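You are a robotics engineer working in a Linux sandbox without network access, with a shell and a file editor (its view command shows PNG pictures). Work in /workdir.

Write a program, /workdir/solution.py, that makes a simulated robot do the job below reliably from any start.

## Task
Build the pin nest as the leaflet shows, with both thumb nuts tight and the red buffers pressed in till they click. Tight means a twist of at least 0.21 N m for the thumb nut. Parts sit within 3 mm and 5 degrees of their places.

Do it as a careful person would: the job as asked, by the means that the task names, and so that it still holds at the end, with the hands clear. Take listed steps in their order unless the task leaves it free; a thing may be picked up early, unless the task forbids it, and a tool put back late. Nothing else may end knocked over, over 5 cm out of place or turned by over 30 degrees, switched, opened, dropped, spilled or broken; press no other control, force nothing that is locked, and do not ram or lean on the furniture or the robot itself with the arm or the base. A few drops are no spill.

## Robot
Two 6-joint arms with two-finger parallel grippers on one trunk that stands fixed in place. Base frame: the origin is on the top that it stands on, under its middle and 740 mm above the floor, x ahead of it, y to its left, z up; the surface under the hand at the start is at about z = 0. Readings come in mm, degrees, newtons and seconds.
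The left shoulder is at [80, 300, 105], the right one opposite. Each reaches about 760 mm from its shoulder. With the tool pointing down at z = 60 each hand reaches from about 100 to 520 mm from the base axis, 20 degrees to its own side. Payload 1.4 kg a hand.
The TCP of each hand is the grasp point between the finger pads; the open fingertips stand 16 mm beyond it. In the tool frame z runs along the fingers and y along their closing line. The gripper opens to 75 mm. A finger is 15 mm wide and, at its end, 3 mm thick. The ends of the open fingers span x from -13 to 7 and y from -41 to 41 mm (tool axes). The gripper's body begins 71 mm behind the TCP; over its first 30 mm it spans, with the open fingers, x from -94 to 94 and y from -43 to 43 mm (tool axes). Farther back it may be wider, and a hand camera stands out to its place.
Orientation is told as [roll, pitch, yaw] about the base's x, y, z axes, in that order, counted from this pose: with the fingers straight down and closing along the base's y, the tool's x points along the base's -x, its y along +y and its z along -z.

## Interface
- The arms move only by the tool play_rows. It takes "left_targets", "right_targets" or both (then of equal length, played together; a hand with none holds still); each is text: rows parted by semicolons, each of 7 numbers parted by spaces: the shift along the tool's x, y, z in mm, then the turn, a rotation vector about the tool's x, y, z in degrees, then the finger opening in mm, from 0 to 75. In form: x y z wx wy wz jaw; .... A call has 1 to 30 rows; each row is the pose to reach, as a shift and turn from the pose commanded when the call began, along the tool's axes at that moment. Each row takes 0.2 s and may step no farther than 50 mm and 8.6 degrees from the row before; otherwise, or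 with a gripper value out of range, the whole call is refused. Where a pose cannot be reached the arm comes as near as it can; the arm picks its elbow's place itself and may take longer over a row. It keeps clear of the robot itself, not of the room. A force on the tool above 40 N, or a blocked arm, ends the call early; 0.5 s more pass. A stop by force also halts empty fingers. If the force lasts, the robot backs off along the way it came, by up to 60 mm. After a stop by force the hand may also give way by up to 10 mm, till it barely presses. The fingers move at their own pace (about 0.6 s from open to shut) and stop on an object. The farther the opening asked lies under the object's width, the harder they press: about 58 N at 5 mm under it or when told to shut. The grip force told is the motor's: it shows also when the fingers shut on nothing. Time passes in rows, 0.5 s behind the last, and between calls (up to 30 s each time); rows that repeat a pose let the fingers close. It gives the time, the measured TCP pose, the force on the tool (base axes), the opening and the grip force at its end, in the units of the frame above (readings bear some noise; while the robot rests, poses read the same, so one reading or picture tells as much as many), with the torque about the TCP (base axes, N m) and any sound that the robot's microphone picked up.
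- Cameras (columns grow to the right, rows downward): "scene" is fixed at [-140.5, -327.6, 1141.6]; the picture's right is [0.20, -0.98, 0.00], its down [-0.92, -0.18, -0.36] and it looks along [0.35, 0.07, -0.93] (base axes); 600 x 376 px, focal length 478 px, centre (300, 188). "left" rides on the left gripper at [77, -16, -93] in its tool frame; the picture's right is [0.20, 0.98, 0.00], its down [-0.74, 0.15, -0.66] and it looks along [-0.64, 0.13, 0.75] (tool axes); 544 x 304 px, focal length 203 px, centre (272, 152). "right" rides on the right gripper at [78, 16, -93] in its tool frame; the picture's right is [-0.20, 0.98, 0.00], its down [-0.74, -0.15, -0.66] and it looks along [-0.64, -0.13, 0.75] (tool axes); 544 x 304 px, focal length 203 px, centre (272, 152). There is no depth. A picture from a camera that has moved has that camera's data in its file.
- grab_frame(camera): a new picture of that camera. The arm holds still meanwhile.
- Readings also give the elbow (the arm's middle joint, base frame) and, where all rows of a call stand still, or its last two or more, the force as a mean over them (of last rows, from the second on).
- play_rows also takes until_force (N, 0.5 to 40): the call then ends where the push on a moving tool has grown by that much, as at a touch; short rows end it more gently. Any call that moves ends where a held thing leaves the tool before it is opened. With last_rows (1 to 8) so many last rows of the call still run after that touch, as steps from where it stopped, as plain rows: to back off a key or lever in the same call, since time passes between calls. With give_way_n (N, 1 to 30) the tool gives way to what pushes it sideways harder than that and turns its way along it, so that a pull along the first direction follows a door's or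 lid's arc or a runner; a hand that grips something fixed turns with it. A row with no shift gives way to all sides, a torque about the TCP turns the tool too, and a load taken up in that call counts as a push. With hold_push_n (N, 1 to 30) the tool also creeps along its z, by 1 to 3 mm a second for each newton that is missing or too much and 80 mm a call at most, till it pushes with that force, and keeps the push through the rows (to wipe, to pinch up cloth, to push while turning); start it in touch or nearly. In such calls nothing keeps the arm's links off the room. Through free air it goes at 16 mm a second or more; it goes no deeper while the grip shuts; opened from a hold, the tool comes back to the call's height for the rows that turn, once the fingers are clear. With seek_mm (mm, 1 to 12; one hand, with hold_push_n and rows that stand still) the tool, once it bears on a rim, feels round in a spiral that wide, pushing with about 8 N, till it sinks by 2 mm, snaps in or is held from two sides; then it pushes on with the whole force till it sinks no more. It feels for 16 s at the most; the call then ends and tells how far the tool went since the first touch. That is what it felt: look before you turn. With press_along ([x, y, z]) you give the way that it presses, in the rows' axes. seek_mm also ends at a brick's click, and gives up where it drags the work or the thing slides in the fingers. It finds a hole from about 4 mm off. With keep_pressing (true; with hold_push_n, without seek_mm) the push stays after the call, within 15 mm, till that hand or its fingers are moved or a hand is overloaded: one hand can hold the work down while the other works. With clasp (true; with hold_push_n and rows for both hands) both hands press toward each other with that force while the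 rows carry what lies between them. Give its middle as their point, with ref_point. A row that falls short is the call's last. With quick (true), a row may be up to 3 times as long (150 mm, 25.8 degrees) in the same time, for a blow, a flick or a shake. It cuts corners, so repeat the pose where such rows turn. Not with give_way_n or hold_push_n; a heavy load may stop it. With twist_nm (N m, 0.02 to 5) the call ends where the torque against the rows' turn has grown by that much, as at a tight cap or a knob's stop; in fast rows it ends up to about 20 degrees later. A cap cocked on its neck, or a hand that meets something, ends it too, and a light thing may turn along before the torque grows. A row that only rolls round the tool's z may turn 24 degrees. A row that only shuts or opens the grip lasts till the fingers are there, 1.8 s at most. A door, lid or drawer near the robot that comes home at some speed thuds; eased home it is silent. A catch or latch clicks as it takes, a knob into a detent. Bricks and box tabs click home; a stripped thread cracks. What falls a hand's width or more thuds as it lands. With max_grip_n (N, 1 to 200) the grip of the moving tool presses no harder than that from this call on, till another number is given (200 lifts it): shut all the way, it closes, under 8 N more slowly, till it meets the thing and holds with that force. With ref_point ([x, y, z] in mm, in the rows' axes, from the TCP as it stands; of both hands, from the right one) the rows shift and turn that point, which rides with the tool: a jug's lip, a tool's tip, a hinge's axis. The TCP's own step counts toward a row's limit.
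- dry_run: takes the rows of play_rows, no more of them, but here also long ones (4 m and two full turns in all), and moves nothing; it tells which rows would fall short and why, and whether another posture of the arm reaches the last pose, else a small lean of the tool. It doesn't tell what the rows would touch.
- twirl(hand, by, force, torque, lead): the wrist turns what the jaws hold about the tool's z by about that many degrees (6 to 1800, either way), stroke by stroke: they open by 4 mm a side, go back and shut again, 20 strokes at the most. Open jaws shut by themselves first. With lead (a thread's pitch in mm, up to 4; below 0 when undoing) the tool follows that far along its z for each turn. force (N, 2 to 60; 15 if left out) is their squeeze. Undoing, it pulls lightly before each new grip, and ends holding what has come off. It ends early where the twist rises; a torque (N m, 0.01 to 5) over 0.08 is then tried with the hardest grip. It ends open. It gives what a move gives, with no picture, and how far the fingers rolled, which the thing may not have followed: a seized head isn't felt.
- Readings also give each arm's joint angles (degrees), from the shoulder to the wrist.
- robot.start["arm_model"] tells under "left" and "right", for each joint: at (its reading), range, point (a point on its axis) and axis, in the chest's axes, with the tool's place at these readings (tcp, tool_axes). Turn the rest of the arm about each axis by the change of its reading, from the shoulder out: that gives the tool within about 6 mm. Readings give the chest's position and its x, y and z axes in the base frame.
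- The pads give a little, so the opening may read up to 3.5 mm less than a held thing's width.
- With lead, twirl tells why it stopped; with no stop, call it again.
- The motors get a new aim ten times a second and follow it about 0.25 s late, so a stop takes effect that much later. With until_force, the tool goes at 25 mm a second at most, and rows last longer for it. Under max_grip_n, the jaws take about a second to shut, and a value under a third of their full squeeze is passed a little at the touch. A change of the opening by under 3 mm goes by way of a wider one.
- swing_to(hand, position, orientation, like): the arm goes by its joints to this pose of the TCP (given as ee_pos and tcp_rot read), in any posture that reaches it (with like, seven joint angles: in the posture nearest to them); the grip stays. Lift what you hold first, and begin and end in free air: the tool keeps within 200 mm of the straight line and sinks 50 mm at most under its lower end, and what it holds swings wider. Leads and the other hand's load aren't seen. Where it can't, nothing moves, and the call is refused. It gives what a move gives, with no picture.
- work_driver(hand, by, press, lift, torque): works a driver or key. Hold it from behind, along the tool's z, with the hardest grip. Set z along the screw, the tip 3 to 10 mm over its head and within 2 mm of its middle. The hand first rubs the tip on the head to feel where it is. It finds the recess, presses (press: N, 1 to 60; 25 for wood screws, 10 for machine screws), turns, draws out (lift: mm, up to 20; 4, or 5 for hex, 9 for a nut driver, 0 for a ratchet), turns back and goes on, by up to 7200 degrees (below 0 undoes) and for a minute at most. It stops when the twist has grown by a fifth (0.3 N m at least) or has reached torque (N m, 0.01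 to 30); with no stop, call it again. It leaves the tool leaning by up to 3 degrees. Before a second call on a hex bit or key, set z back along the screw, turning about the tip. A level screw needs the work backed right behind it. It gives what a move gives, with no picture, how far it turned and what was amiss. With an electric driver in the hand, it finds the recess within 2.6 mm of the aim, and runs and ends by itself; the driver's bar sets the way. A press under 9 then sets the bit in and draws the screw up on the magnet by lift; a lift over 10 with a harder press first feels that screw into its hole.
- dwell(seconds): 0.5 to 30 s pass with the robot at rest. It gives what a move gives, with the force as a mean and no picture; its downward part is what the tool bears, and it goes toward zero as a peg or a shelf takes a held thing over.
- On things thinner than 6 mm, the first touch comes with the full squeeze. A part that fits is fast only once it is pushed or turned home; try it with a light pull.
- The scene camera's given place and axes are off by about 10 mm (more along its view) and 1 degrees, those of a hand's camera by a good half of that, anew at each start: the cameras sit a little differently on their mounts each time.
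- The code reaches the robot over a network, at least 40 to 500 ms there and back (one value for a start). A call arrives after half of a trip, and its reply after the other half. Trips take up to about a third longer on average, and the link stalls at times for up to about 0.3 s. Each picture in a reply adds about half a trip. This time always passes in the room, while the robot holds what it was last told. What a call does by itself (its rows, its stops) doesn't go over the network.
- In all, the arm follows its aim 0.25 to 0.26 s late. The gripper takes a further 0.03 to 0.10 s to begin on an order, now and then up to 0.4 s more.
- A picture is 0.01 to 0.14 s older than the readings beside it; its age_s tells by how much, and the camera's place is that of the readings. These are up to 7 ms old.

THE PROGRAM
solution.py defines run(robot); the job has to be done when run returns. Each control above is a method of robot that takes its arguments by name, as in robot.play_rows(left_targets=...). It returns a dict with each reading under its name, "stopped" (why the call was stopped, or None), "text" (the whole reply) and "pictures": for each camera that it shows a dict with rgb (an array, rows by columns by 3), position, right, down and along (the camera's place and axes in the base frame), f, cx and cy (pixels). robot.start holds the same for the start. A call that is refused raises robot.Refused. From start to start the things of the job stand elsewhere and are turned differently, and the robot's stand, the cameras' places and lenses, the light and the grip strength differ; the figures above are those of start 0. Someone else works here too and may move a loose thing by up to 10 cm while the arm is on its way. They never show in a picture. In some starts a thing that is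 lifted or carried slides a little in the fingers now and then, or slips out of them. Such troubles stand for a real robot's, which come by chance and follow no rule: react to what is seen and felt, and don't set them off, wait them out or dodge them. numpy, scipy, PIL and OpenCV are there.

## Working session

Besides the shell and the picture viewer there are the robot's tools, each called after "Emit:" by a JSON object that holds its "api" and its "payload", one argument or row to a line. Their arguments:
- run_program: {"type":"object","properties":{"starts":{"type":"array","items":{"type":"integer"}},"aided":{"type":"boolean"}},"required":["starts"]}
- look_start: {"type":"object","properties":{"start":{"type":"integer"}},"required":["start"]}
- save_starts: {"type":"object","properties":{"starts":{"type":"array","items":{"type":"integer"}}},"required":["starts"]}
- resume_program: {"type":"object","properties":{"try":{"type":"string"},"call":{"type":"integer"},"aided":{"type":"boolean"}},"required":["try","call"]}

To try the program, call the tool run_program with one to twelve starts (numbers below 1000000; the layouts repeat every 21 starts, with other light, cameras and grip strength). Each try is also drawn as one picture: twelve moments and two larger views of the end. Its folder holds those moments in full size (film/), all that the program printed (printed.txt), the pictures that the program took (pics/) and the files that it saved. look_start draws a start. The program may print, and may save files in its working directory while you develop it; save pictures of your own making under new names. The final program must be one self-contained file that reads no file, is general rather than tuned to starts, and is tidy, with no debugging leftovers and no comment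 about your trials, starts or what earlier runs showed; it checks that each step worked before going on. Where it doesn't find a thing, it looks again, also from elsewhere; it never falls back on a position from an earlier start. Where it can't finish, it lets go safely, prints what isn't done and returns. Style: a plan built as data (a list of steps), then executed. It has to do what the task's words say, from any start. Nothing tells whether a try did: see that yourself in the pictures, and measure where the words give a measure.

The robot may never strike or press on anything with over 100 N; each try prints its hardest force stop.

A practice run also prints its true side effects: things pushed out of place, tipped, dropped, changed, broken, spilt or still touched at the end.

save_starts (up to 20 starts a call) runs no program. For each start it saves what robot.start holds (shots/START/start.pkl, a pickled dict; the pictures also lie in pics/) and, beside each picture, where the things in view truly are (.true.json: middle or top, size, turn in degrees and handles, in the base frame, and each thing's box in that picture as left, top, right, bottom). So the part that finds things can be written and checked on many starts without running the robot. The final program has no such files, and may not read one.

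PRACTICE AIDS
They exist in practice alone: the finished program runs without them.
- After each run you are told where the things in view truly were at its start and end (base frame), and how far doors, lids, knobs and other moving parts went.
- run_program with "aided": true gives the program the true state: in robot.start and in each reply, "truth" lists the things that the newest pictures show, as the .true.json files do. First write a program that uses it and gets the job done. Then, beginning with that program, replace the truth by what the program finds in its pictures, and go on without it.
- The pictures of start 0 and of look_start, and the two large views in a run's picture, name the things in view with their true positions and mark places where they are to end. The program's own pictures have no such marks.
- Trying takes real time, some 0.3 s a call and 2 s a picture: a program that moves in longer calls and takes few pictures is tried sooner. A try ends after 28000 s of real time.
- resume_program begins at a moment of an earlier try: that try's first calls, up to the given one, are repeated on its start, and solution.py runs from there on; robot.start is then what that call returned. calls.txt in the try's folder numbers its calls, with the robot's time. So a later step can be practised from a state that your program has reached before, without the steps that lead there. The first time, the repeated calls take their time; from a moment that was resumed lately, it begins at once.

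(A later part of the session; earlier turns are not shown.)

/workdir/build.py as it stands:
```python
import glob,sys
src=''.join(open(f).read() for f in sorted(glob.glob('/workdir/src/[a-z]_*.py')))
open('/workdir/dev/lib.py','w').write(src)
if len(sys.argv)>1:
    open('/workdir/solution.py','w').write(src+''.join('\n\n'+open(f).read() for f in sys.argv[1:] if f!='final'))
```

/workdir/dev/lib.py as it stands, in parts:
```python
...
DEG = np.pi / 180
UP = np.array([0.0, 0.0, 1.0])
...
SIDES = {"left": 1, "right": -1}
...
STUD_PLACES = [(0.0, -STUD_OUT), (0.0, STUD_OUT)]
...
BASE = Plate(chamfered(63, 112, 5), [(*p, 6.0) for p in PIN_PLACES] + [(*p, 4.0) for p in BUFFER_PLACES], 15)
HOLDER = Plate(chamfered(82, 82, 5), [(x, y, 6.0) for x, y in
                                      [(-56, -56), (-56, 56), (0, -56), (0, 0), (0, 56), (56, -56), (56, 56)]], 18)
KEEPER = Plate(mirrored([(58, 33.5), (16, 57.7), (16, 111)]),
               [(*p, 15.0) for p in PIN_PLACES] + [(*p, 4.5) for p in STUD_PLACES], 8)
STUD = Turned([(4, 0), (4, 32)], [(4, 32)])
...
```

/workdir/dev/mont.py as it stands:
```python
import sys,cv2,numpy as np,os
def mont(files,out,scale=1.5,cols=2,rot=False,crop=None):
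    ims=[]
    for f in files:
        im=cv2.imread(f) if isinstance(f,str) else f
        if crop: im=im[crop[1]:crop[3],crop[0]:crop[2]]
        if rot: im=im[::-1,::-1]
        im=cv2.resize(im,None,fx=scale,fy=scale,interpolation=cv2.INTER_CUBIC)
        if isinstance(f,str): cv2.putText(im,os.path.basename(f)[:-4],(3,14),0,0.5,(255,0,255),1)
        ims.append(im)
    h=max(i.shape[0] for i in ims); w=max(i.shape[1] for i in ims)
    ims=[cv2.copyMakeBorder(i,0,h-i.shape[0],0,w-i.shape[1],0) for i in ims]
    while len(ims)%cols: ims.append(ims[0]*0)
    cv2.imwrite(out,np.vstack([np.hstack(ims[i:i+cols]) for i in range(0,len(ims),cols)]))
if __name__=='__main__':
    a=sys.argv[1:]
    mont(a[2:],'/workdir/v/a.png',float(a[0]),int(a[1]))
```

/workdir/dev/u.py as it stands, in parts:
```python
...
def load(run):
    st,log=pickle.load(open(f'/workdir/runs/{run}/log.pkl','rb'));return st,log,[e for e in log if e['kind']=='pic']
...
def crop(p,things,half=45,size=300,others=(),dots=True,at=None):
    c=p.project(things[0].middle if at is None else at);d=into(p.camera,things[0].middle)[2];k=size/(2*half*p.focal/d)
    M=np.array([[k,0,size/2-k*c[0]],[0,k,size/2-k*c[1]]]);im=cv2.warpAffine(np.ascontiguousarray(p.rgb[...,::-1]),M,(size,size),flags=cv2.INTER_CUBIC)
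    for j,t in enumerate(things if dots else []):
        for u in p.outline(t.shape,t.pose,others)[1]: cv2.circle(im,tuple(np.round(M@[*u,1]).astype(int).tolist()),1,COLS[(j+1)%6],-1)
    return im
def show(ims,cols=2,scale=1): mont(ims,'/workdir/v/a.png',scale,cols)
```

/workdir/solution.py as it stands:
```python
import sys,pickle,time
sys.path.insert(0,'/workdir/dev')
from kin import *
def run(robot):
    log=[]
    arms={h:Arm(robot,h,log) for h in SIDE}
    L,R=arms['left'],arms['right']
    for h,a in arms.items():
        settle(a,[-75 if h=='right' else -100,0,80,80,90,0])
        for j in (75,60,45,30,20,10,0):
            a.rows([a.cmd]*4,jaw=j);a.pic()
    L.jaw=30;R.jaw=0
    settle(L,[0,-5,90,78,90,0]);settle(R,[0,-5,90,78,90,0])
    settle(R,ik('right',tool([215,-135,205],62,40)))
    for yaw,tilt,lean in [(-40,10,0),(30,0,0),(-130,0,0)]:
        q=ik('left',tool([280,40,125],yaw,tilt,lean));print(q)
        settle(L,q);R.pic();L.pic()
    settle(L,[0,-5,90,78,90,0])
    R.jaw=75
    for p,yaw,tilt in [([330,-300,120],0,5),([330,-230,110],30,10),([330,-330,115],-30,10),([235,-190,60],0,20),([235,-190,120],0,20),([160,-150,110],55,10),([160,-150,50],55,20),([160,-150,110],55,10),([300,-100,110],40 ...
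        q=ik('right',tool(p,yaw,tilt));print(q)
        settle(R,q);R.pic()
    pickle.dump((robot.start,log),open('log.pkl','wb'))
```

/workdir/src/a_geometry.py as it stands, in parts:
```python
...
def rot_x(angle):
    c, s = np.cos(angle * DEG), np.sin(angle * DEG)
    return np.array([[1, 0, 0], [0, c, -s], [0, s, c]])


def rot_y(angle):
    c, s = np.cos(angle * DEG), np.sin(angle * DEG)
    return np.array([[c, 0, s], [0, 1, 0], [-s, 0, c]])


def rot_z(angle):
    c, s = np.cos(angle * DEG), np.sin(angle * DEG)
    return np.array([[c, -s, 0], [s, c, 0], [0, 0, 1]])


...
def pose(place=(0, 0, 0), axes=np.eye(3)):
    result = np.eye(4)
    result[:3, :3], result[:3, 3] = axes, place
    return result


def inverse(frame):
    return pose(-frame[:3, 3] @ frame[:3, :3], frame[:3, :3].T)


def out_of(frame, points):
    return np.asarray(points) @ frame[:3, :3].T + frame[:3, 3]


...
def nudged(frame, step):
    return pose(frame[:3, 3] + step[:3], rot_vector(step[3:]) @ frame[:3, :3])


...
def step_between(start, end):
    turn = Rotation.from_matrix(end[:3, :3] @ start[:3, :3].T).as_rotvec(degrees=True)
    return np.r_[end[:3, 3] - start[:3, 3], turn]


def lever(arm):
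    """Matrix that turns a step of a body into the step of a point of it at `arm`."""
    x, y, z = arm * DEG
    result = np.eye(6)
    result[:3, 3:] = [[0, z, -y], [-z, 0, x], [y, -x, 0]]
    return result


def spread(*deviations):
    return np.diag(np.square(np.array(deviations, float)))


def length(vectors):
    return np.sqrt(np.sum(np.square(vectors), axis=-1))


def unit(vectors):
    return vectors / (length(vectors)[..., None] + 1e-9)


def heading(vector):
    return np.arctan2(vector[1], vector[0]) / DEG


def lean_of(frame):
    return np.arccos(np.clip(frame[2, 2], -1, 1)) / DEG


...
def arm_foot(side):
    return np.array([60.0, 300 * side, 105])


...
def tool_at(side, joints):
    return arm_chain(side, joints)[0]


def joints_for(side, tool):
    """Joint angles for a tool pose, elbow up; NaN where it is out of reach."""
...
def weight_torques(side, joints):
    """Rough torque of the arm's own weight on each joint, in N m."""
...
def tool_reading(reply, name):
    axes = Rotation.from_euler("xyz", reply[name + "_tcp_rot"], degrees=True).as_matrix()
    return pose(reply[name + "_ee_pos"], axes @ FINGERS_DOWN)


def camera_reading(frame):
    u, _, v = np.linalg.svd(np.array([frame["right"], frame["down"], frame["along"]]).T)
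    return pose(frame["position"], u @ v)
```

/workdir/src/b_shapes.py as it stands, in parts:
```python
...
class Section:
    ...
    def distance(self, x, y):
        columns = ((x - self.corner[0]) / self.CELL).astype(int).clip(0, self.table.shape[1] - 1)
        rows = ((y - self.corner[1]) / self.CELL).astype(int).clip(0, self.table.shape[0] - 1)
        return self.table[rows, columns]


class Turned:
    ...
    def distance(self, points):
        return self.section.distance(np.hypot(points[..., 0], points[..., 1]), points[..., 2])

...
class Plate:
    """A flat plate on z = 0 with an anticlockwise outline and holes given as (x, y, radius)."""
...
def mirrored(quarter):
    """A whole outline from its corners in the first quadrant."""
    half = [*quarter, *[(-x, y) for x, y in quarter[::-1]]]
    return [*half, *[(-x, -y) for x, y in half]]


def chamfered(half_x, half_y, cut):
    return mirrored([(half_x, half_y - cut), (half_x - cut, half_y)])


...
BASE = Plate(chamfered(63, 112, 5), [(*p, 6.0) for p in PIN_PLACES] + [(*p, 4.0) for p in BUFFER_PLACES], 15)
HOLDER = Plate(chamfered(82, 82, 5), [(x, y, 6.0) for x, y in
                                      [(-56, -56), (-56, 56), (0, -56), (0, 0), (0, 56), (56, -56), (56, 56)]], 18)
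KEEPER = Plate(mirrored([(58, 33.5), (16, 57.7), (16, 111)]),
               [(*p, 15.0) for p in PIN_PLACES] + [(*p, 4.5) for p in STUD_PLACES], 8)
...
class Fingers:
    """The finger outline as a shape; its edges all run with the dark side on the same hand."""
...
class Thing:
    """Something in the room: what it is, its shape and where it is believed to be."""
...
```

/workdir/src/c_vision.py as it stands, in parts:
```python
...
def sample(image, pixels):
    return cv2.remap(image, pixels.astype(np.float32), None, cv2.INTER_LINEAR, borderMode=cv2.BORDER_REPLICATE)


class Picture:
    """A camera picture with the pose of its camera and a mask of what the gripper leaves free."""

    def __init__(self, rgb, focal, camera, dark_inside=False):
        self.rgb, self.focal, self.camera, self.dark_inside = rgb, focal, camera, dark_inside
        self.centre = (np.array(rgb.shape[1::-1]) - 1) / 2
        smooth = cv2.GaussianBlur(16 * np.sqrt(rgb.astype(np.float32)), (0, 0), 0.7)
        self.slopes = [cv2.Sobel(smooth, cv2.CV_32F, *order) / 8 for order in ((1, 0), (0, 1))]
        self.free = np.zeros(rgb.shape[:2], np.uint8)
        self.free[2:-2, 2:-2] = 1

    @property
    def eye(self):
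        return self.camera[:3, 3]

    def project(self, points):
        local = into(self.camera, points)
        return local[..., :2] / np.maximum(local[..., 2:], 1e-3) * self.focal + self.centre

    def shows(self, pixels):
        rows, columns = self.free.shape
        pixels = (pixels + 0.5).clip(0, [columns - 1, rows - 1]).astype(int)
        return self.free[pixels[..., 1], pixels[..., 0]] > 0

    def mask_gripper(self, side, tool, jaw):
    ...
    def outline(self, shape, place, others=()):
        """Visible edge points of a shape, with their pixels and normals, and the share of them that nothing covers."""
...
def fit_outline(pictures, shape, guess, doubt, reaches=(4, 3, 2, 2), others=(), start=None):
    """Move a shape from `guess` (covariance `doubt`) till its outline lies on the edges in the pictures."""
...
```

View /workdir/v/a.png

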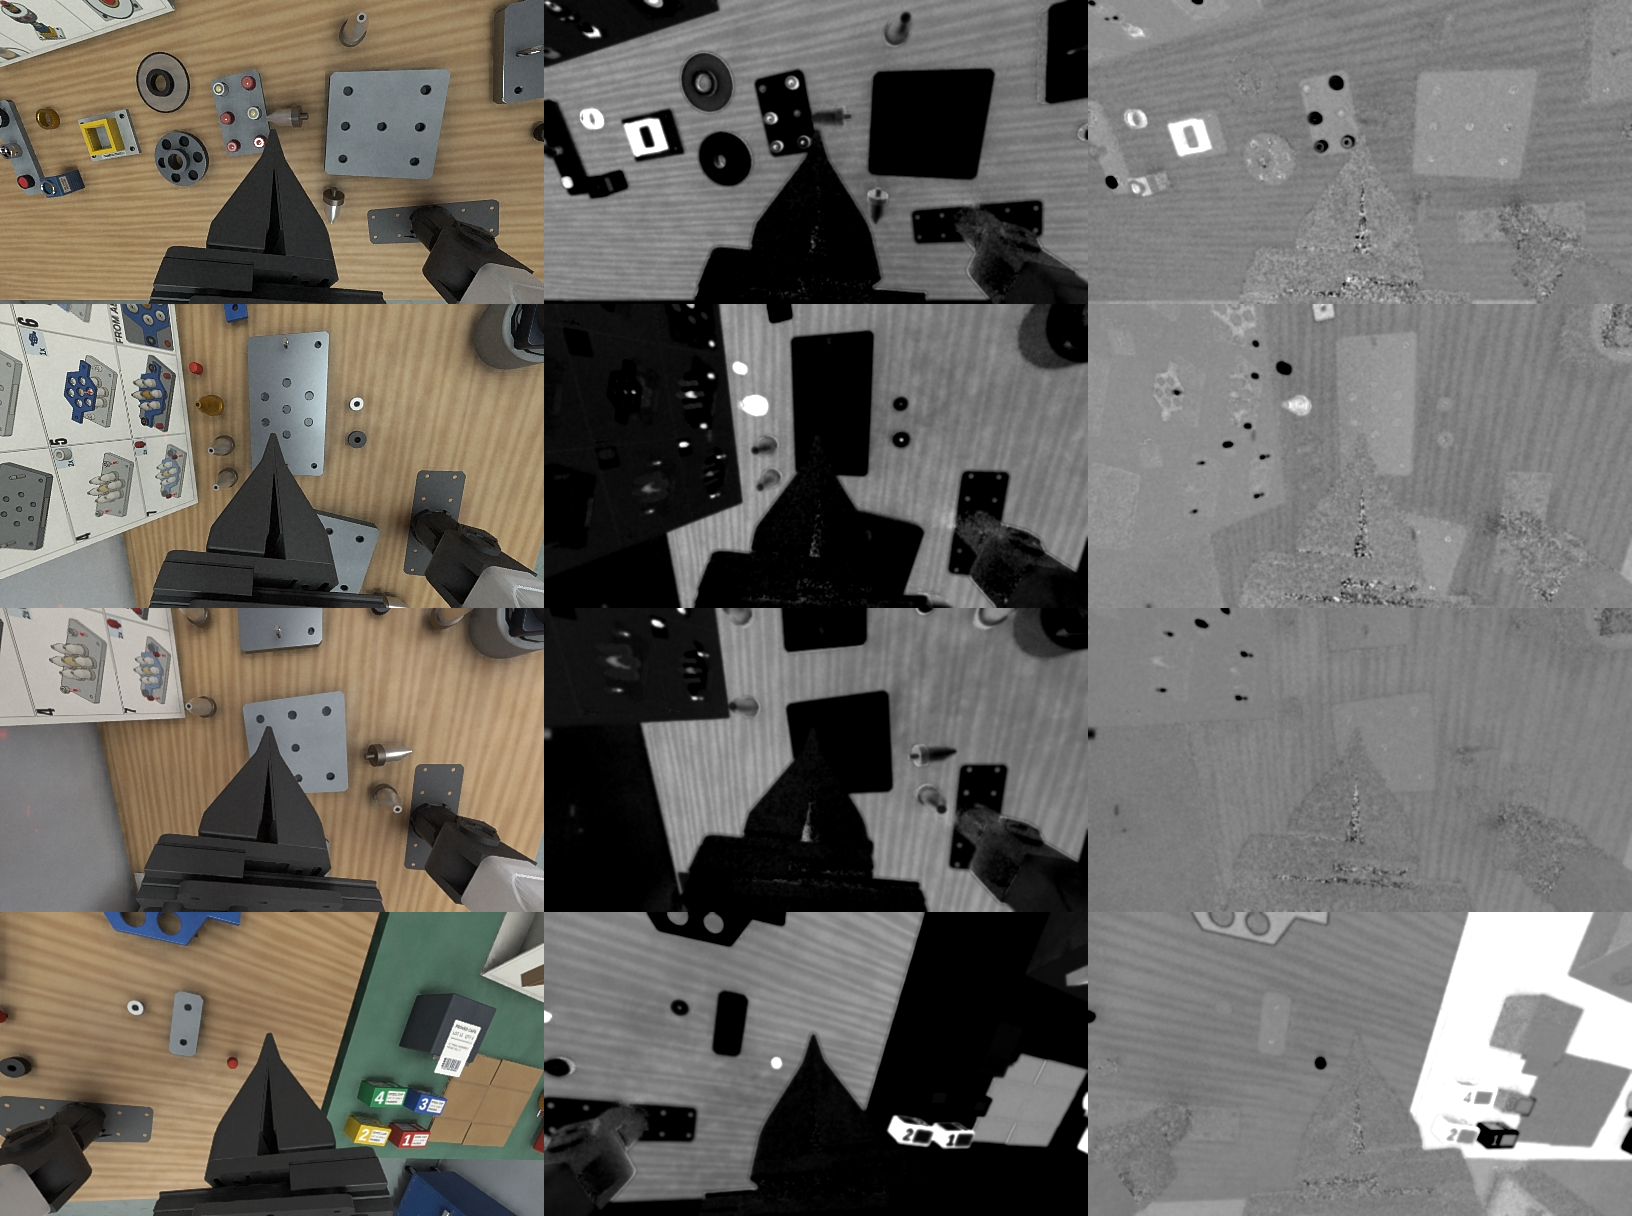

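```bash
cd /workdir/src
python3 - <<'EOF'
s=open('c_vision.py').read()
s=s.replace('''        self.free[2:-2, 2:-2] = 1

''','''        self.free[2:-2, 2:-2] = 1
        self.tint = tint_of(rgb)

''')
s=s.replace('''class Picture:
''','''def tint_of(rgb):
    """Warmth, greenness and lightness of each pixel, such that the wooden table reads 1, 0, 0."""
    red, green, blue = np.moveaxis(np.log(cv2.GaussianBlur(rgb.astype(np.float32), (0, 0), 0.7) + 6), 2, 0)
    tint = np.stack([red - blue, green - (red + blue) / 2, (red + green + blue) / 3], -1)
    woody = tint[(np.abs(tint[..., 0] - 0.55) < 0.27) & (np.abs(tint[..., 1] - 0.05) < 0.1) & (tint[..., 2] > 4)]
    wood = np.median(woody, 0) if len(woody) > 4000 else (0.5, 0.05, 4.75)
    tint[..., 0] /= wood[0]
    tint[..., 1] -= wood[1] * tint[..., 0]
    tint[..., 2] -= wood[2]
    return tint


def unlike_wood(tint):
    warmth, green = tint[..., 0], tint[..., 1]
    return np.maximum(np.maximum((0.85 - warmth) / 0.3, (warmth - 1.5) / 0.5), np.abs(green) / 0.08 - 1).clip(0, 1)


class Picture:
''')
open('c_vision.py','w').write(s)
EOF
cat > d_calibration.py <<'EOF'


# ---------------------------------------------------------------- calibration

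BACKLASH = np.array([0.18, 0.06, 0.0, 0.08, 0.12, 0.2])
VIEW_DOUBT = spread(1.0, 1.0, 0.8, 0.2, 0.2, 0.2)
Sighting = namedtuple("Sighting", "view thing relative information")


class ArmModel:
    """Where an arm and its camera truly are for given joint readings.

    The terms are six joint offsets, the shift and tilt of the foot, the sag of four joints
    and the step of the camera on its mount.
    """
    DEVIATIONS = np.array([1, 1, 2, 3, 2, 2.5, 10, 8, 5, 0.7, 0.7, 0.1, 0.25, 0.5, 1, 4, 4, 6, 0.5, 0.5, 0.5])

    def __init__(self, side, mount):
        self.side, self.told_mount, self.mount = side, mount, mount
        self.terms, self.deviations = np.zeros(21), self.DEVIATIONS.copy()

    def fit_mount(self, frames, jaw):
        """Find the camera on its mount from the outline of the fingers, which is the same in all frames."""
        grey = np.median([np.minimum(frame["rgb"].mean(2), 125) for frame in frames], 0)
        picture = Picture(np.dstack([grey] * 3), frames[0]["f"], self.told_mount, dark_inside=True)
        to_tcp = lever(-self.told_mount[:3, 3])
        fit = fit_outline([picture], Fingers(self.side, jaw), pose(), to_tcp @ spread(*self.DEVIATIONS[15:]) @ to_tcp.T,
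                          (18, 14, 10, 6, 4, 3, 2, 2, 2))
        if fit.score > 0.6:
            self.mount = inverse(fit.pose) @ self.told_mount
            self.deviations[15:] = [0.1, 0.1, 0.1, 0.02, 0.02, 0.02]
        return fit.score > 0.6

    def foot(self, terms):
        return pose(arm_foot(self.side) + terms[6:9], rot_x(terms[9]) @ rot_y(terms[10])) @ pose(-arm_foot(self.side))

    def bend(self, torques, terms):
        return terms[:6] + np.r_[0, terms[11:15], 0] * torques

    def tool(self, joints):
        bend = self.bend(weight_torques(self.side, joints), self.terms)
        return self.foot(self.terms) @ tool_at(self.side, joints + bend)

    def camera(self, joints):
        return self.tool(joints) @ nudged(self.mount, self.terms[15:])

    def joints(self, tool):
        """The readings at which the tool is truly at this pose."""
        true = joints_for(self.side, inverse(self.foot(self.terms)) @ tool)
        return true - self.bend(weight_torques(self.side, true - self.terms[:6]), self.terms)

    def camera_slopes(self, joints):
        """The camera's step per unit of each term."""
        camera, tool = self.camera(joints), self.tool(joints)
        by_joint = np.array([step_between(camera, self.camera(joints + 0.1 * row)) / 0.1 for row in np.eye(6)]).T
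        by_foot = lever(camera[:3, 3] - arm_foot(self.side))[:, :5]
        by_sag = (by_joint * weight_torques(self.side, joints))[:, 1:5]
        return np.hstack([by_joint, by_foot, by_sag, np.kron(np.eye(2), tool[:3, :3])])


class View(Picture):
    """A hand camera's picture, tied to the joint readings it was taken at."""

    def __init__(self, frame, model, joints, jaw):
        super().__init__(frame["rgb"], frame["f"], model.camera(joints))
        self.model, self.joints, self.error = model, joints, np.zeros(6)
        self.mask_gripper(model.side, model.tool(joints), jaw)

    def doubt_at(self, point, doubt=VIEW_DOUBT):
        """What the doubt in the camera's pose means for a thing at this point."""
        to_point = lever(point - self.eye)
        return to_point @ doubt @ to_point.T

    def sighting(self, thing, fit):
        floor = spread(0.3, 0.3, 0.5, 0.1, 0.1, 0.1)
        information = np.linalg.solve(np.eye(6) + fit.information @ floor, fit.information)
        return Sighting(self, thing, inverse(self.camera) @ fit.pose, information)


def resting_prior(thing):
    """What lying on the table says about a thing's pose: its step from there and the information on that."""
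    axis = thing.pose[:3, 2]
    tilt = np.cross(UP, axis) / DEG
    height = KEEPER_REST if thing.shape is KEEPER else 0
    if lean_of(thing.pose) > 20:
        return np.zeros(6), np.linalg.inv(spread(30, 30, 5, 10, 10, 10))
    return np.r_[0, 0, thing.place[2] - height, tilt], np.linalg.inv(spread(100, 100, 0.3, 0.1, 0.1, 30))


def adjust(models, sightings, rounds=4):
    """Fit the arms' terms, the views' own errors and the things' poses to all sightings at once."""
    views = list(dict.fromkeys(sighting.view for sighting in sightings))
    things = list(dict.fromkeys(sighting.thing for sighting in sightings))
    sizes = [21] * len(models) + [6] * (len(views) + len(things))
    slots = dict(zip([*models, *views, *things], np.split(np.arange(sum(sizes)), np.cumsum(sizes)[:-1])))
    for turn in range(rounds):
        normal, pull = np.zeros((sum(sizes), sum(sizes))), np.zeros(sum(sizes))

        def add(owners, slopes, miss, information):
            where = np.concatenate([slots[owner] for owner in owners])
            normal[np.ix_(where, where)] += slopes.T @ information @ slopes
            pull[where] -= slopes.T @ information @ miss

        for model in models:
            add([model], np.eye(21), model.terms, np.diag(model.deviations ** -2.0))
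        for view in views:
            add([view], np.eye(6), view.error, np.linalg.inv(VIEW_DOUBT))
        for thing in things:
            add([thing], np.eye(6), *resting_prior(thing))
        camera_slopes = {view: view.model.camera_slopes(view.joints) for view in views}
        for view, thing, relative, information in sightings:
            miss = step_between(thing.pose, view.camera @ relative)
            to_thing = lever(thing.place - view.eye)
            weight = 1 / (1 + miss @ information @ miss / 25) if turn else 1
            slopes = np.hstack([to_thing @ camera_slopes[view], to_thing, -np.eye(6)])
            add([view.model, view, thing], slopes, miss, weight * information)
        step = np.linalg.solve(normal, pull)
        for model in models:
            model.terms += step[slots[model]]
        for view in views:
            view.error = view.error + step[slots[view]]
            view.camera = nudged(view.model.camera(view.joints), view.error)
        for thing in things:
            thing.pose = nudged(thing.pose, step[slots[thing]])
EOF
cat > e_finding.py <<'EOF'


# ---------------------------------------------------------------- finding things

KEEPER_REST = 16.0
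PLATES = {"base": BASE, "keeper": KEEPER, "holder": HOLDER}
ROUGH_VIEW_DOUBT = spread(12, 12, 8, 3, 3, 3)


class Grid:
    """Square cells over the part of the table that the hands can reach."""
    CORNER, SIZE = np.array([-120.0, -920.0]), np.array([800, 1840])

    def __init__(self, cell):
        self.cell = cell
        self.shape = tuple(self.SIZE // cell)
        self.points = self.place(np.stack(np.indices(self.shape), -1))

    def place(self, cells):
        flat = self.CORNER + np.asarray(cells) * self.cell
        return np.concatenate([flat, 0 * flat[..., :1]], -1)

    def cells(self, points):
        cells = ((points[..., :2] - self.CORNER) / self.cell + 0.5).astype(int).clip(0, np.array(self.shape) - 1)
        return cells[..., 0], cells[..., 1]

    def seen_by(self, picture, height, slant=1.7):
        """The tint that a picture shows for each cell at this height, and where it shows one."""
        pixels = picture.project(self.points + height * UP).clip(-10, 1000)
        steep = length(self.points[..., :2] - picture.eye[:2]) < slant * picture.eye[2]
        return sample(picture.tint, pixels), picture.shows(pixels) & steep


COARSE, FINE = Grid(5), Grid(2)


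def plate_guess(view, shape):
    """Where a plate's footprint best matches what is not wood in one view."""
    rest = KEEPER_REST * (shape is KEEPER)
    tint, shown = COARSE.seen_by(view, rest + shape.height / 2)
    likeness = (-0.8 - tint[..., 0]).clip(0, 0.5) * 2 if shape is KEEPER else unlike_wood(tint) * (tint[..., 0] > -1)
    evidence = np.where(shown, 2 * likeness - 1, 0).astype(np.float32)
    patch = np.stack(np.indices((61, 61)) - 30, -1) * COARSE.cell
    best = (0, None)
    for yaw in range(-90, 90, 6):
        depth = shape.section.distance(*np.moveaxis(patch @ rot_z(yaw)[:2, :2], -1, 0))
        inner, outer = depth < -2, (depth > 5) & (depth < 20)
        match = cv2.filter2D(evidence, -1, (inner / inner.sum() - outer / outer.sum()) / 2, borderType=cv2.BORDER_CONSTANT)
        if match.max() > best[0]:
            best = match.max(), pose(COARSE.place(np.unravel_index(match.argmax(), match.shape)) + rest * UP, rot_z(yaw))
    return best


def spot_plate(view, shape):
    """Find a plate in a view whose camera pose is only roughly known."""
    match, guess = plate_guess(view, shape)
    if match < 0.5:
        return None
    doubt = view.doubt_at(guess[:3, 3], ROUGH_VIEW_DOUBT) + spread(10, 10, 1, 0.1, 0.1, 5)
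    turns = {BASE: (0, 180), KEEPER: (0,), HOLDER: (0, 90)}[shape]
    fits = [fit_outline([view], shape, guess @ pose(axes=rot_z(turn)), doubt, (10, 8, 6, 4, 3, 2, 2)) for turn in turns]
    fit = max(fits, key=lambda fit: fit.score)
    return fit if fit.score > 0.6 and fit.seen > 0.5 else None
EOF
cd ..; python3 build.py; cd dev
cat >> u.py <<'EOF'
def views_of(run):
    st,log,pics=load(run);models={};views=[]
    for h,side in SIDES.items():
        f=st['pictures'][h];m=models[h]=ArmModel(side,inverse(tool_reading(st,h))@camera_reading(f))
        L=[e for e in pics if e['side']==h];op=[e['pic'] for e in L if e['r'][h+'_gripper_width']>74]
        ok=m.fit_mount(op if len(op)>5 else [f],75)
        for e in L:
            q=joints_for(side,camera_reading(e['pic'])@inverse(m.told_mount));lag=joints_for(side,e['cmd'])-q
            v=View(e['pic'],m,q-BACKLASH*np.tanh(lag/.2),e['r'][h+'_gripper_width']);v.truth=e['truth'];views.append(v)
    return models,views
def truth_of(views):
    o={}
    for v in views:
        for t in v.truth or []: o[(t['name'],*np.round(t['centre'][:2]))]=t
    return list(o.values())
EOF
cat > m3.py <<'EOF'
from u import *
ims=[]
for run in sys.argv[1:]:
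    models,views=views_of(run);print(run,[(t['name'],t['centre'],t['yaw']) for t in truth_of(views) if t['name'] in('nest base','keeper plate','pin holder')]);t=time.time()
    for i,v in enumerate(views):
        for k,s in PLATES.items():
            m,g=plate_guess(v,s)
            if m<.5: continue
            doubt = v.doubt_at(g[:3, 3], ROUGH_VIEW_DOUBT) + spread(10, 10, 1, 0.1, 0.1, 5)
            f=max([fit_outline([v], s, g @ pose(axes=rot_z(turn)), doubt, (10, 8, 6, 4, 3, 2, 2)) for turn in {BASE: (0, 180), KEEPER: (0,), HOLDER: (0, 90)}[s]],key=lambda f:f.score)
            print(i,k,'%.2f %.2f %.2f'%(m,f.score,f.seen),f.pose[:3,3].round(),round(heading(f.pose[:,0])),end=' | ')
            if m>.7: ims.append(crop(v,[Thing(k,s,f.pose)],140,400))
    print(time.time()-t)
show(ims[:16],4)
EOF
python3 m3.py 006_start22 006_start23
```

```text
006_start22 [('keeper plate', [400.0, -147.0, 20.0], -83.0), ('pin holder', [243.0, 369.0, 9.0], -101.0), ('nest base', [310.0, 100.0, 24.0], -90.0)]
1 base 0.52 0.12 0.88 [215. 363.  -4.] -77 | 1 holder 0.83 0.82 0.81 [223. 370. -12.] 167 | 2 base 0.56 0.16 1.00 [233. 366.  -1.] -73 | 2 holder 0.95 0.83 1.00 [235. 377.  -6.] -13 | 3 base 0.57 0.45 0.74 [262. 354. -14.] -103 | 3 holder 0.62 0.36 0.85 [597. 754.  -3.] 87 | 4 base 0.79 0.81 0.92 [317.  96.   2.] -2 | 4 holder 0.67 0.47 0.97 [334.  59. -20.] 87 | 5 keeper 0.81 0.64 1.00 [ 399. -164.   30.] 5 | 6 base 0.70 0.90 0.93 [316.  90.   7.] -2 | 6 holder 0.68 0.43 1.00 [340. 121. -10.] 89 | 7 base 0.53 0.28 0.65 [271. 367.  -4.] -13 | 7 holder 0.56 0.78 0.54 [250. 376.   1.] 167 | 8 holder 0.53 0.30 0.79 [299. 599.   0.] 36 | 9 base 0.58 0.41 0.78 [207. 348.  -3.] -12 | 9 holder 0.66 0.86 0.65 [229. 373.  -3.] 167 | 10 base 0.54 0.14 1.00 [232. 372.  -8.] 21 | 10 holder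 0.96 0.84 1.00 [241. 379.   0.] -13 | 11 base 0.53 0.24 1.00 [259. 356.  14.] 78 | 11 holder 0.80 0.78 0.87 [253. 375.   2.] -13 | 12 base 0.79 0.84 0.88 [319.  93.   7.] -2 | 12 keeper 0.89 0.65 1.00 [ 399. -159.   21.] 5 | 12 holder 0.63 0.30 1.00 [308. 126. -19.] -1 | 13 keeper 0.68 0.61 0.74 [ 394. -150.   11.] 8 | 16 base 0.50 0.25 0.82 [  -2. -316.  -16.] 118 | 17 keeper 0.75 0.67 0.79 [ 404. -144.   15.] 9 | 18 base 0.86 0.91 1.00 [309. 109.   9.] 2 | 18 holder 0.67 0.43 1.00 [335. 157. -14.] 91 | 19 base 0.59 0.84 0.68 [307. 107.   5.] 2 | 19 keeper 0.91 0.67 1.00 [ 407. -137.   18.] 9 | 20 keeper 0.91 0.60 1.00 [ 395. -147.   11.] 9 | 25 base 0.62 0.94 0.57 [307. 101.   2.] 2 | 25 keeper 0.63 0.69 0.70 [ 406. -142.   17.] 9 | 9.969922542572021
006_start23 [('keeper plate', [408.0, -377.0, 20.0], -85.0), ('pin holder', [289.0, 168.0, 9.0], -86.0)]
0 holder 0.52 0.45 0.89 [584.  38.   2.] 92 | 3 base 0.51 0.43 1.00 [560. 607.  -5.] -178 | 3 holder 0.84 0.82 0.88 [294. 181.  -7.] 4 | 4 base 0.53 0.15 0.88 [292. 146. -11.] -118 | 4 holder 0.64 0.84 0.72 [300. 164.   3.] 4 | 5 base 0.57 0.91 1.00 [ 313. -119.   24.] 0 | 5 keeper 0.50 0.31 0.95 [ 436. -396.   23.] 7 | 5 holder 0.69 0.46 1.00 [ 356. -201.  -45.] 86 | 6 base 0.58 0.35 0.99 [330. 127.  -4.] -87 | 6 holder 0.73 0.79 0.86 [296. 149.   4.] 4 | 7 base 0.51 0.51 0.57 [321. 145.  -2.] 4 | 7 holder 0.55 0.77 0.56 [298. 174.  -2.] 4 | 8 base 0.58 0.46 1.00 [552. 602.  -8.] -1 | 10 base 0.51 0.25 0.95 [269. 480. -22.] 23 | 10 holder 0.59 0.48 1.00 [594. 551. -19.] -5 | 11 holder 0.51 0.78 0.57 [301. 162.   0.] 4 | 12 base 0.64 0.44 0.76 [ 320. -126.   22.] -6 | 12 holder 0.82 0.81 0.98 [294. 145.   5.] 4 | 13 keeper 0.95 0.60 1.00 [ 403. -367.    6.] 6 | 16 base 0.51 0.33 0.93 [ 571. -728.   -3.] -88 | 16 keeper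 0.84 0.64 0.86 [ 412. -360.   13.] 6 | 17 base 0.84 0.86 0.90 [300. -90.   2.] 2 | 17 holder 0.66 0.48 0.97 [316. -54. -15.] -88 | 18 base 0.57 0.18 1.00 [273. 189. -12.] 143 | 18 holder 0.92 0.85 1.00 [272. 171.  -3.] 6 | 19 base 0.85 0.91 0.91 [ 302. -105.   -3.] 1 | 19 holder 0.65 0.89 0.80 [277. 164.  -6.] -175 | 20 keeper 0.82 0.60 0.90 [ 404. -369.    7.] 6 | 24 keeper 0.80 0.68 0.87 [ 402. -375.    3.] 6 | 25 base 0.85 0.87 0.88 [ 304. -109.   -5.] 1 | 25 holder 0.59 0.34 1.00 [ 300. -140.  -14.] 0 | 10.024373054504395
```

View /workdir/v/a.png

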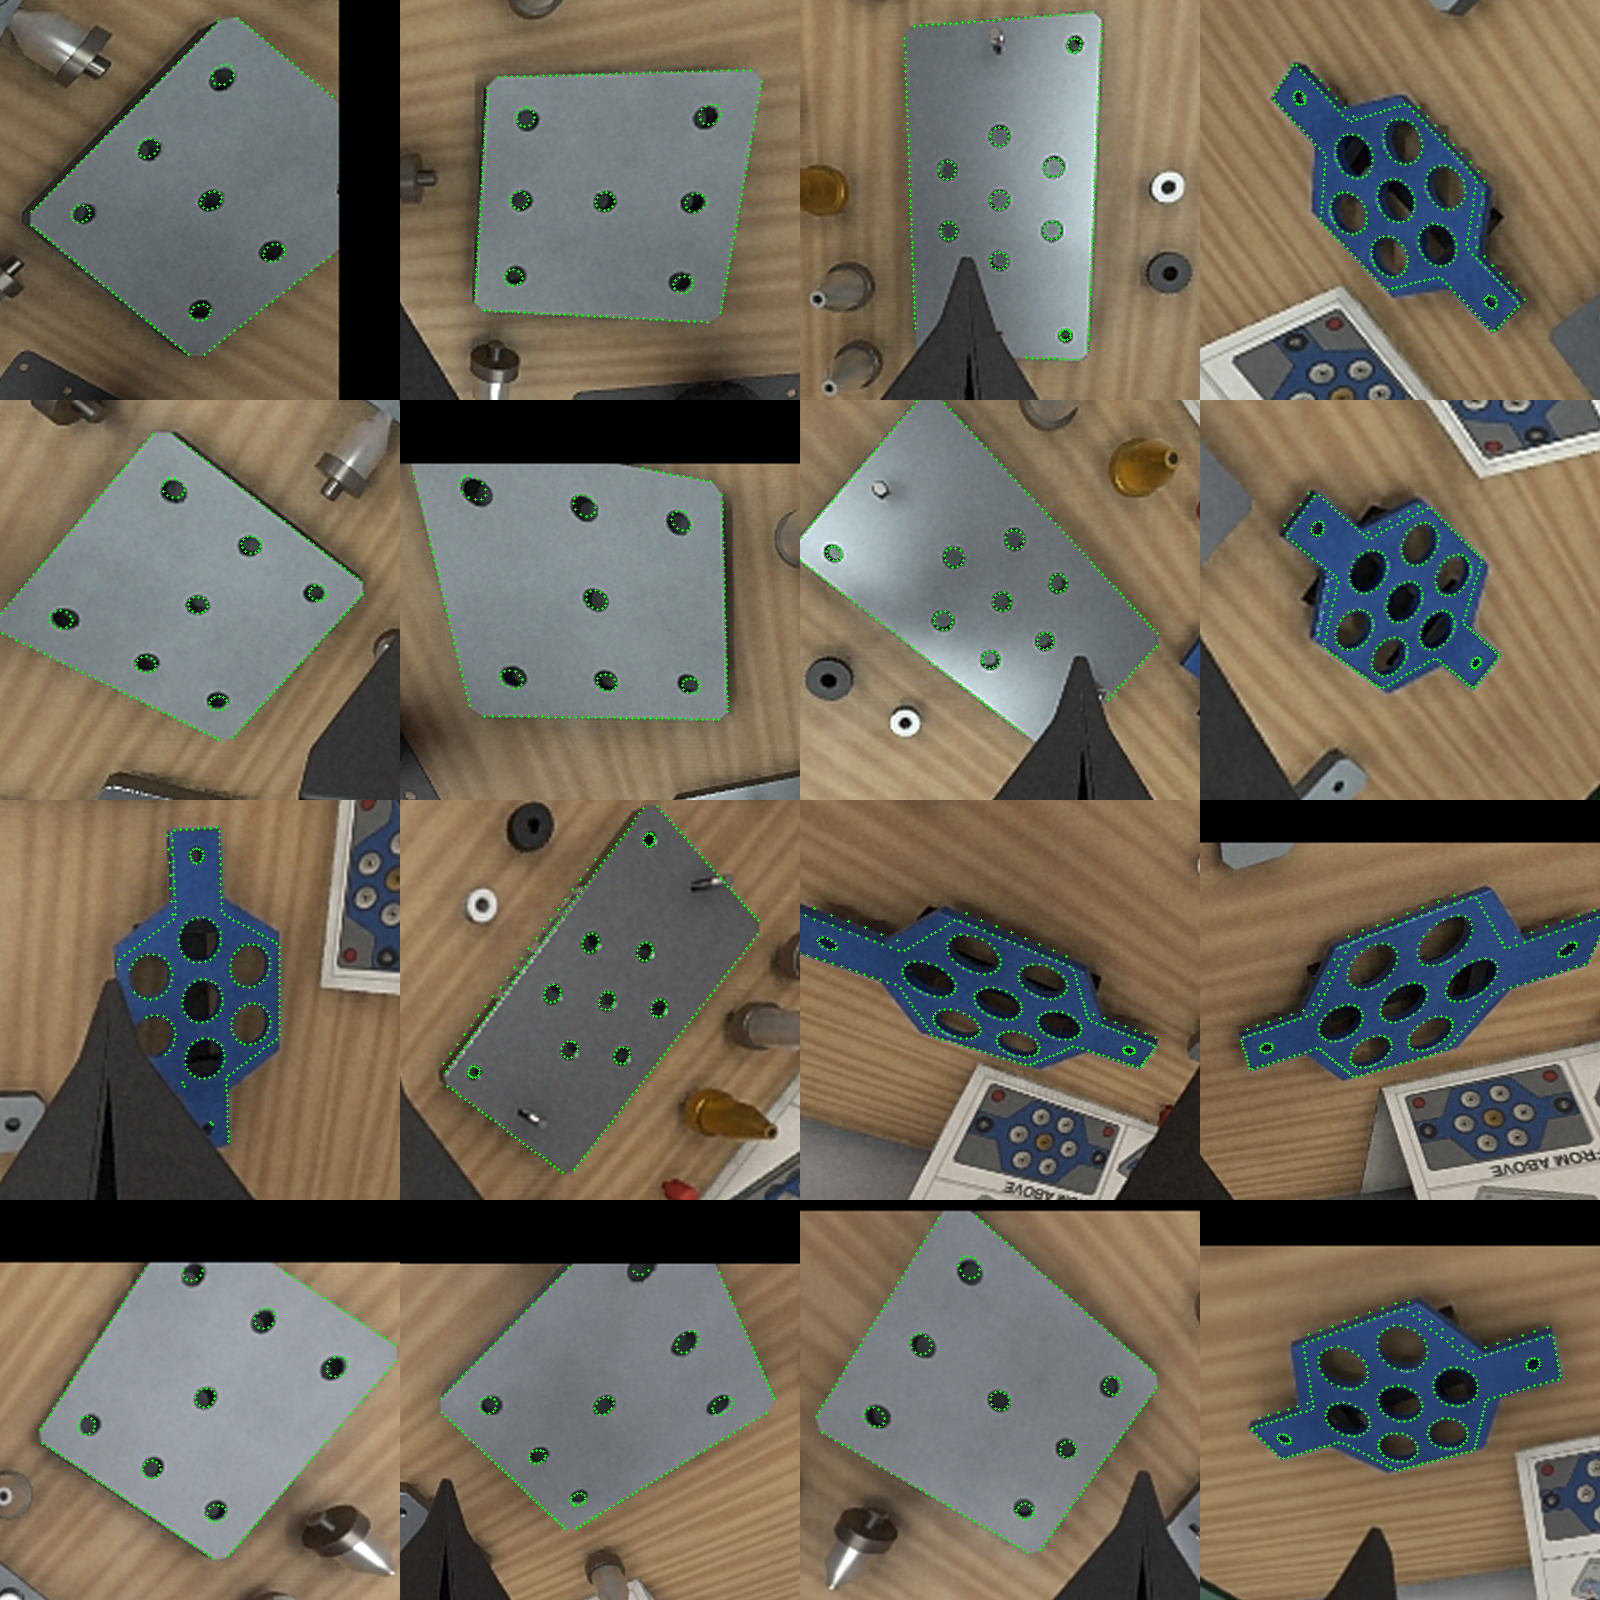

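```bash
cd /workdir/src
python3 - <<'EOF'
s=open('b_shapes.py').read()
s=s.replace('''HOLDER = Plate(chamfered(82, 82, 5), [(x, y, 6.0) for x, y in
                                      [(-56, -56), (-56, 56), (0, -56), (0, 0), (0, 56), (56, -56), (56, 56)]], 18)''','''HOLDER = Plate(chamfered(82, 82, 5), [(0, 0, 7.0)] + [(x, y, 7.0) for x, y in mirrored([(57, 57)])], 18)''')
s=s.replace("mirrored([(58, 33.5), (16, 57.7), (16, 111)])","mirrored([(58, 34), (16, 63), (16, 111)])")
open('b_shapes.py','w').write(s)
s=open('e_finding.py').read()
s=s[:s.index('    turns = {BASE')]+'''    fit = fit_outline([view], shape, guess, doubt, (10, 8, 6, 4, 3, 2, 2))
    return fit if fit.score > 0.62 and fit.seen > 0.5 else None


def turned_like(place, other, period):
    """The same pose of a symmetric plate, taken at the turn nearest to another one."""
    turn = heading(other[:, 0]) - heading(place[:, 0])
    return place @ pose(axes=rot_z(period * round(turn / period)))


def find_plates(views):
    """The plates that the views show, and the sightings that agree on them."""
    plates, sightings = {}, []
    for kind, shape in PLATES.items():
        fits = [(view, fit) for view in views if (fit := spot_plate(view, shape))]
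        if not fits:
            continue
        groups = [[pair for pair in fits if length((pair[1].pose - fit.pose)[:3, 3]) < 70] for _, fit in fits]
        group = max(groups, key=lambda group: sum(fit.score - 0.5 for _, fit in group))
        plates[kind] = Thing(kind, shape, max((fit for _, fit in group), key=lambda fit: fit.score * fit.seen).pose)
        for view, fit in group:
            place = turned_like(fit.pose, plates[kind].pose, 90 if shape is HOLDER else 180)
            sightings.append(view.sighting(plates[kind], fit._replace(pose=place)))
    return plates, sightings


def sightings_of(things, views, others, slack):
    """Sightings of known things in views whose poses are good to about `slack` times the usual doubt."""
    found = []
    for view, thing in itertools.product(views, things):
        rest = [other for other in others if other is not thing]
        if length(thing.place - view.eye) > 700 or view.outline(thing.shape, thing.pose, rest)[3] < 0.35:
            continue
        reaches = (6, 4, 3, 2, 2) if slack > 1 else (3, 2, 2)
        fit = fit_outline([view], thing.shape, thing.pose, view.doubt_at(thing.place) * (2 * slack) ** 2, reaches, rest)
        if fit.score > 0.55:
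            found.append(view.sighting(thing, fit))
    return found
'''
open('e_finding.py','w').write(s)
EOF
cd ..; python3 build.py; cd dev
cat >> u.py <<'EOF'
NAMES={'nest base':('base','BASE'),'keeper plate':('keeper','KEEPER'),'pin holder':('holder','HOLDER'),'steel nest pin':('steel pin','PIN'),'brass datum pin':('brass pin','PIN'),'spacer sleeve':('sleeve','SLEEVE'),'thumb nut':('nut','NUT'),'push-in buffer':('buffer','BUFFER')}
EOF
cat > m4.py <<'EOF'
from u import *
out={}
for run in ['005_start16','005_start5','006_start21','006_start22','006_start23','006_start24','007_start16']:
    models,views=views_of(run);t=time.time();tr=truth_of(views)
    plates,S=find_plates(views[::2] if len(views)>40 else views);M=list(models.values());adjust(M,S)
    for slack in (3,1):
        for v in views: v.camera=nudged(v.model.camera(v.joints),v.error)
        S=sightings_of(list(plates.values()),views,[],slack);adjust(M,S)
    for v in views: v.camera=nudged(v.model.camera(v.joints),v.error)
    E=np.array([v.error for v in views if v.error.any()]);R=np.array([(lambda m:m@s.information@m)(step_between(s.thing.pose,s.view.camera@s.relative)) for s in S])
    print(run,len(S),'err',E.std(0),'chi',np.percentile(R,[50,90,100]),round(time.time()-t))
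    for m in M: print('   ',m.terms[:15])
    P=[(plates[NAMES[t['name']][0]].place[:2],t['centre'][:2]) for t in tr if t['name'] in NAMES and NAMES[t['name']][0] in plates]
    a,b=np.array(P).transpose(1,0,2);am,bm=a.mean(0),b.mean(0);z=np.angle(np.sum(((a-am)@[1,1j])*np.conj((b-bm)@[1,1j])))/DEG
    G=pose([*am,0],rot_z(z))@pose([*-bm,0]);print('    gauge',z,am-bm,(out_of(G,np.c_[b,0*b[:,0]])[:,:2]-a).ravel())
    th=list(plates.values())
    for t in tr:
        if t['name'] in NAMES and NAMES[t['name']][0] not in PLATES and t['tilt']<5 and t['foot_top_z'][0]<1:
            k,s=NAMES[t['name']];th.append(Thing(k,getattr(lib,s),G@pose([*t['centre'][:2],0])))
    out[run]=dict(G=G,cams=[v.camera for v in views],good=[bool(v.error.any()) for v in views],things=[(t.kind,t.pose) for t in th],terms={h:m.terms for h,m in models.items()})
pickle.dump(out,open('m4.pkl','wb'))
EOF
python3 m4.py
```

```text
005_start16 137 err [0.49 0.48 0.24 0.07 0.07 0.12] chi [ 0.7   1.92 10.47] 15
    [  0.74   0.9   -0.85  -3.68   0.48   2.93 -11.92   1.15   2.24  -0.17  -0.71   0.04   0.08   0.18   0.77]
    [-0.52 -0.31 -0.26  2.88  0.24 -2.22 11.92 -1.15 -1.97 -0.51 -0.21  0.05  0.07  0.55  1.23]
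    gauge -0.6355038362350741 [ 1.05 -4.76] [ 0.21 -0.23 -0.34  0.    0.13  0.23]
005_start5 131 err [0.48 0.5  0.2  0.12 0.08 0.11] chi [0.65 1.66 3.81] 14
    [-0.03  0.36  0.36  0.96  0.12 -1.34  1.91 -1.09 -1.04  0.47 -1.03  0.02  0.06  0.43  0.54]
    [ 0.14 -0.15 -0.21  0.12  0.98  0.89 -1.91  1.09 -0.3  -0.36 -0.81  0.04  0.17  0.35  0.95]
    gauge 0.04471109055541708 [-5.2   0.46] [-0.03 -0.07  0.08 -0.06 -0.05  0.13]
006_start21 22 err [0.34 0.35 0.2  0.09 0.06 0.08] chi [0.41 0.95 1.08] 10
    [ 0.41  0.58  0.02  0.81  1.2   2.53 -5.22  0.67  1.38  0.4  -0.49  0.02 -0.    0.04  0.68]
    [-0.13  0.5   0.46  2.18 -1.45 -1.96  5.22 -0.67 -0.58  0.03 -0.75  0.01  0.08  0.2   1.42]
    gauge 0.5556256032709614 [-7.01  1.46] [ 0.   -0.03 -0.    0.03]
006_start22 26 err [0.4  0.44 0.31 0.06 0.07 0.09] chi [0.52 1.76 4.34] 11
    [-0.51  0.09 -0.05  1.46 -1.08  2.05  0.68  2.57 -2.88  0.33 -0.44  0.05 -0.07  0.07  1.5 ]
    [-0.44  0.14  0.56 -0.13 -0.93  2.1  -0.68 -2.57  0.6  -0.51 -1.   -0.04  0.04 -0.16  0.9 ]
    gauge 0.039860612524709245 [-1.82 -0.6 ] [ 0.01  0.32  0.2  -0.37 -0.21  0.06]
006_start23 25 err [0.49 0.62 0.31 0.07 0.09 0.1 ] chi [0.52 2.85 6.36] 10
    [-0.36  0.53  0.72  2.58 -1.23  0.41  9.84  0.97 -0.74  0.34 -1.07  0.03  0.02 -0.16  0.41]
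    [ 0.68 -0.04 -0.14 -1.5   2.29  1.61 -9.84 -0.97 -1.99 -0.14 -0.58  0.02 -0.03  0.07  1.89]
    gauge 0.04471612855516137 [-2.47 -1.71] [-0.05  0.21  0.05 -0.21]
006_start24 21 err [0.38 0.4  0.17 0.05 0.07 0.12] chi [0.52 1.11 2.08] 10
    [-0.46  0.59  0.04  1.96 -1.23 -2.68  1.66  3.16  1.67  0.33 -0.19  0.02 -0.02 -0.04  0.78]
    [-0.28  0.1  -0.14  0.07 -2.03  1.42 -1.66 -3.16 -1.41 -0.01 -0.04  0.03 -0.05 -0.09  0.8 ]
    gauge 0.565447813430159 [-1.66  2.33] [-0.    0.07  0.   -0.07]
007_start16 25 err [0.43 0.36 0.25 0.08 0.05 0.11] chi [1.   1.85 4.12] 12
    [  0.49   0.16  -0.38  -3.31   0.64   2.72 -11.59  -0.69  -1.48  -0.     0.08   0.01  -0.02   0.05  -0.01]
    [-0.73 -0.25  0.39  2.67  0.18 -2.33 11.59  0.69 -1.62 -0.39 -0.51  0.04  0.05  0.42  0.33]
    gauge -0.8463306359911907 [-0.19 -5.15] [ 0.04 -0.13 -0.04  0.13]
```

```bash
cd /workdir/dev; cat > m5.py <<'EOF'
from u import *
D=pickle.load(open('m4.pkl','rb'));W={}
SH={k:getattr(lib,s) for k,s in NAMES.values()}
for run,d in D.items():
    models,views=views_of(run)
    for v,c in zip(views,d['cams']): v.camera=c
    th=[Thing(k,SH[k],p) for k,p in d['things']]
    b=[t for t in th if t.kind=='base'][0]
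    if b.pose[0,0]<0: b.pose=b.pose@pose(axes=rot_z(180))
    th+=[Thing('stud',STUD,b.pose@pose((*p,15))) for p in STUD_PLACES]
    W[run]=([v for v,g in zip(views,d['good']) if g],th)
if __name__=='__main__':
  ims=[]
  for kind,half in [('steel pin',48),('brass pin',48),('sleeve',20),('nut',25),('buffer',25),('stud',25)]:
    C=[]
    for run,(views,th) in W.items():
        for t in th:
            if t.kind==kind:
                for v in views:
                    if length(v.eye-t.place)<330 and v.outline(t.shape,t.pose)[3]>.98: C.append((length(v.eye-t.place),unit(v.eye-t.middle)[2],v,t))
    for lo,hi,n in[(0,.6,2),(.6,.8,2),(.8,1,2)]:
        c=sorted([c for c in C if lo<c[1]<hi],key=lambda c:c[0])[:n]
        ims+=[crop(v,[t],half,280) for _,_,v,t in c]+[np.zeros((280,280,3),np.uint8)]*(n-len(c))
  show(ims,6)
EOF
python3 m5.py
```

```text
(no output)
```

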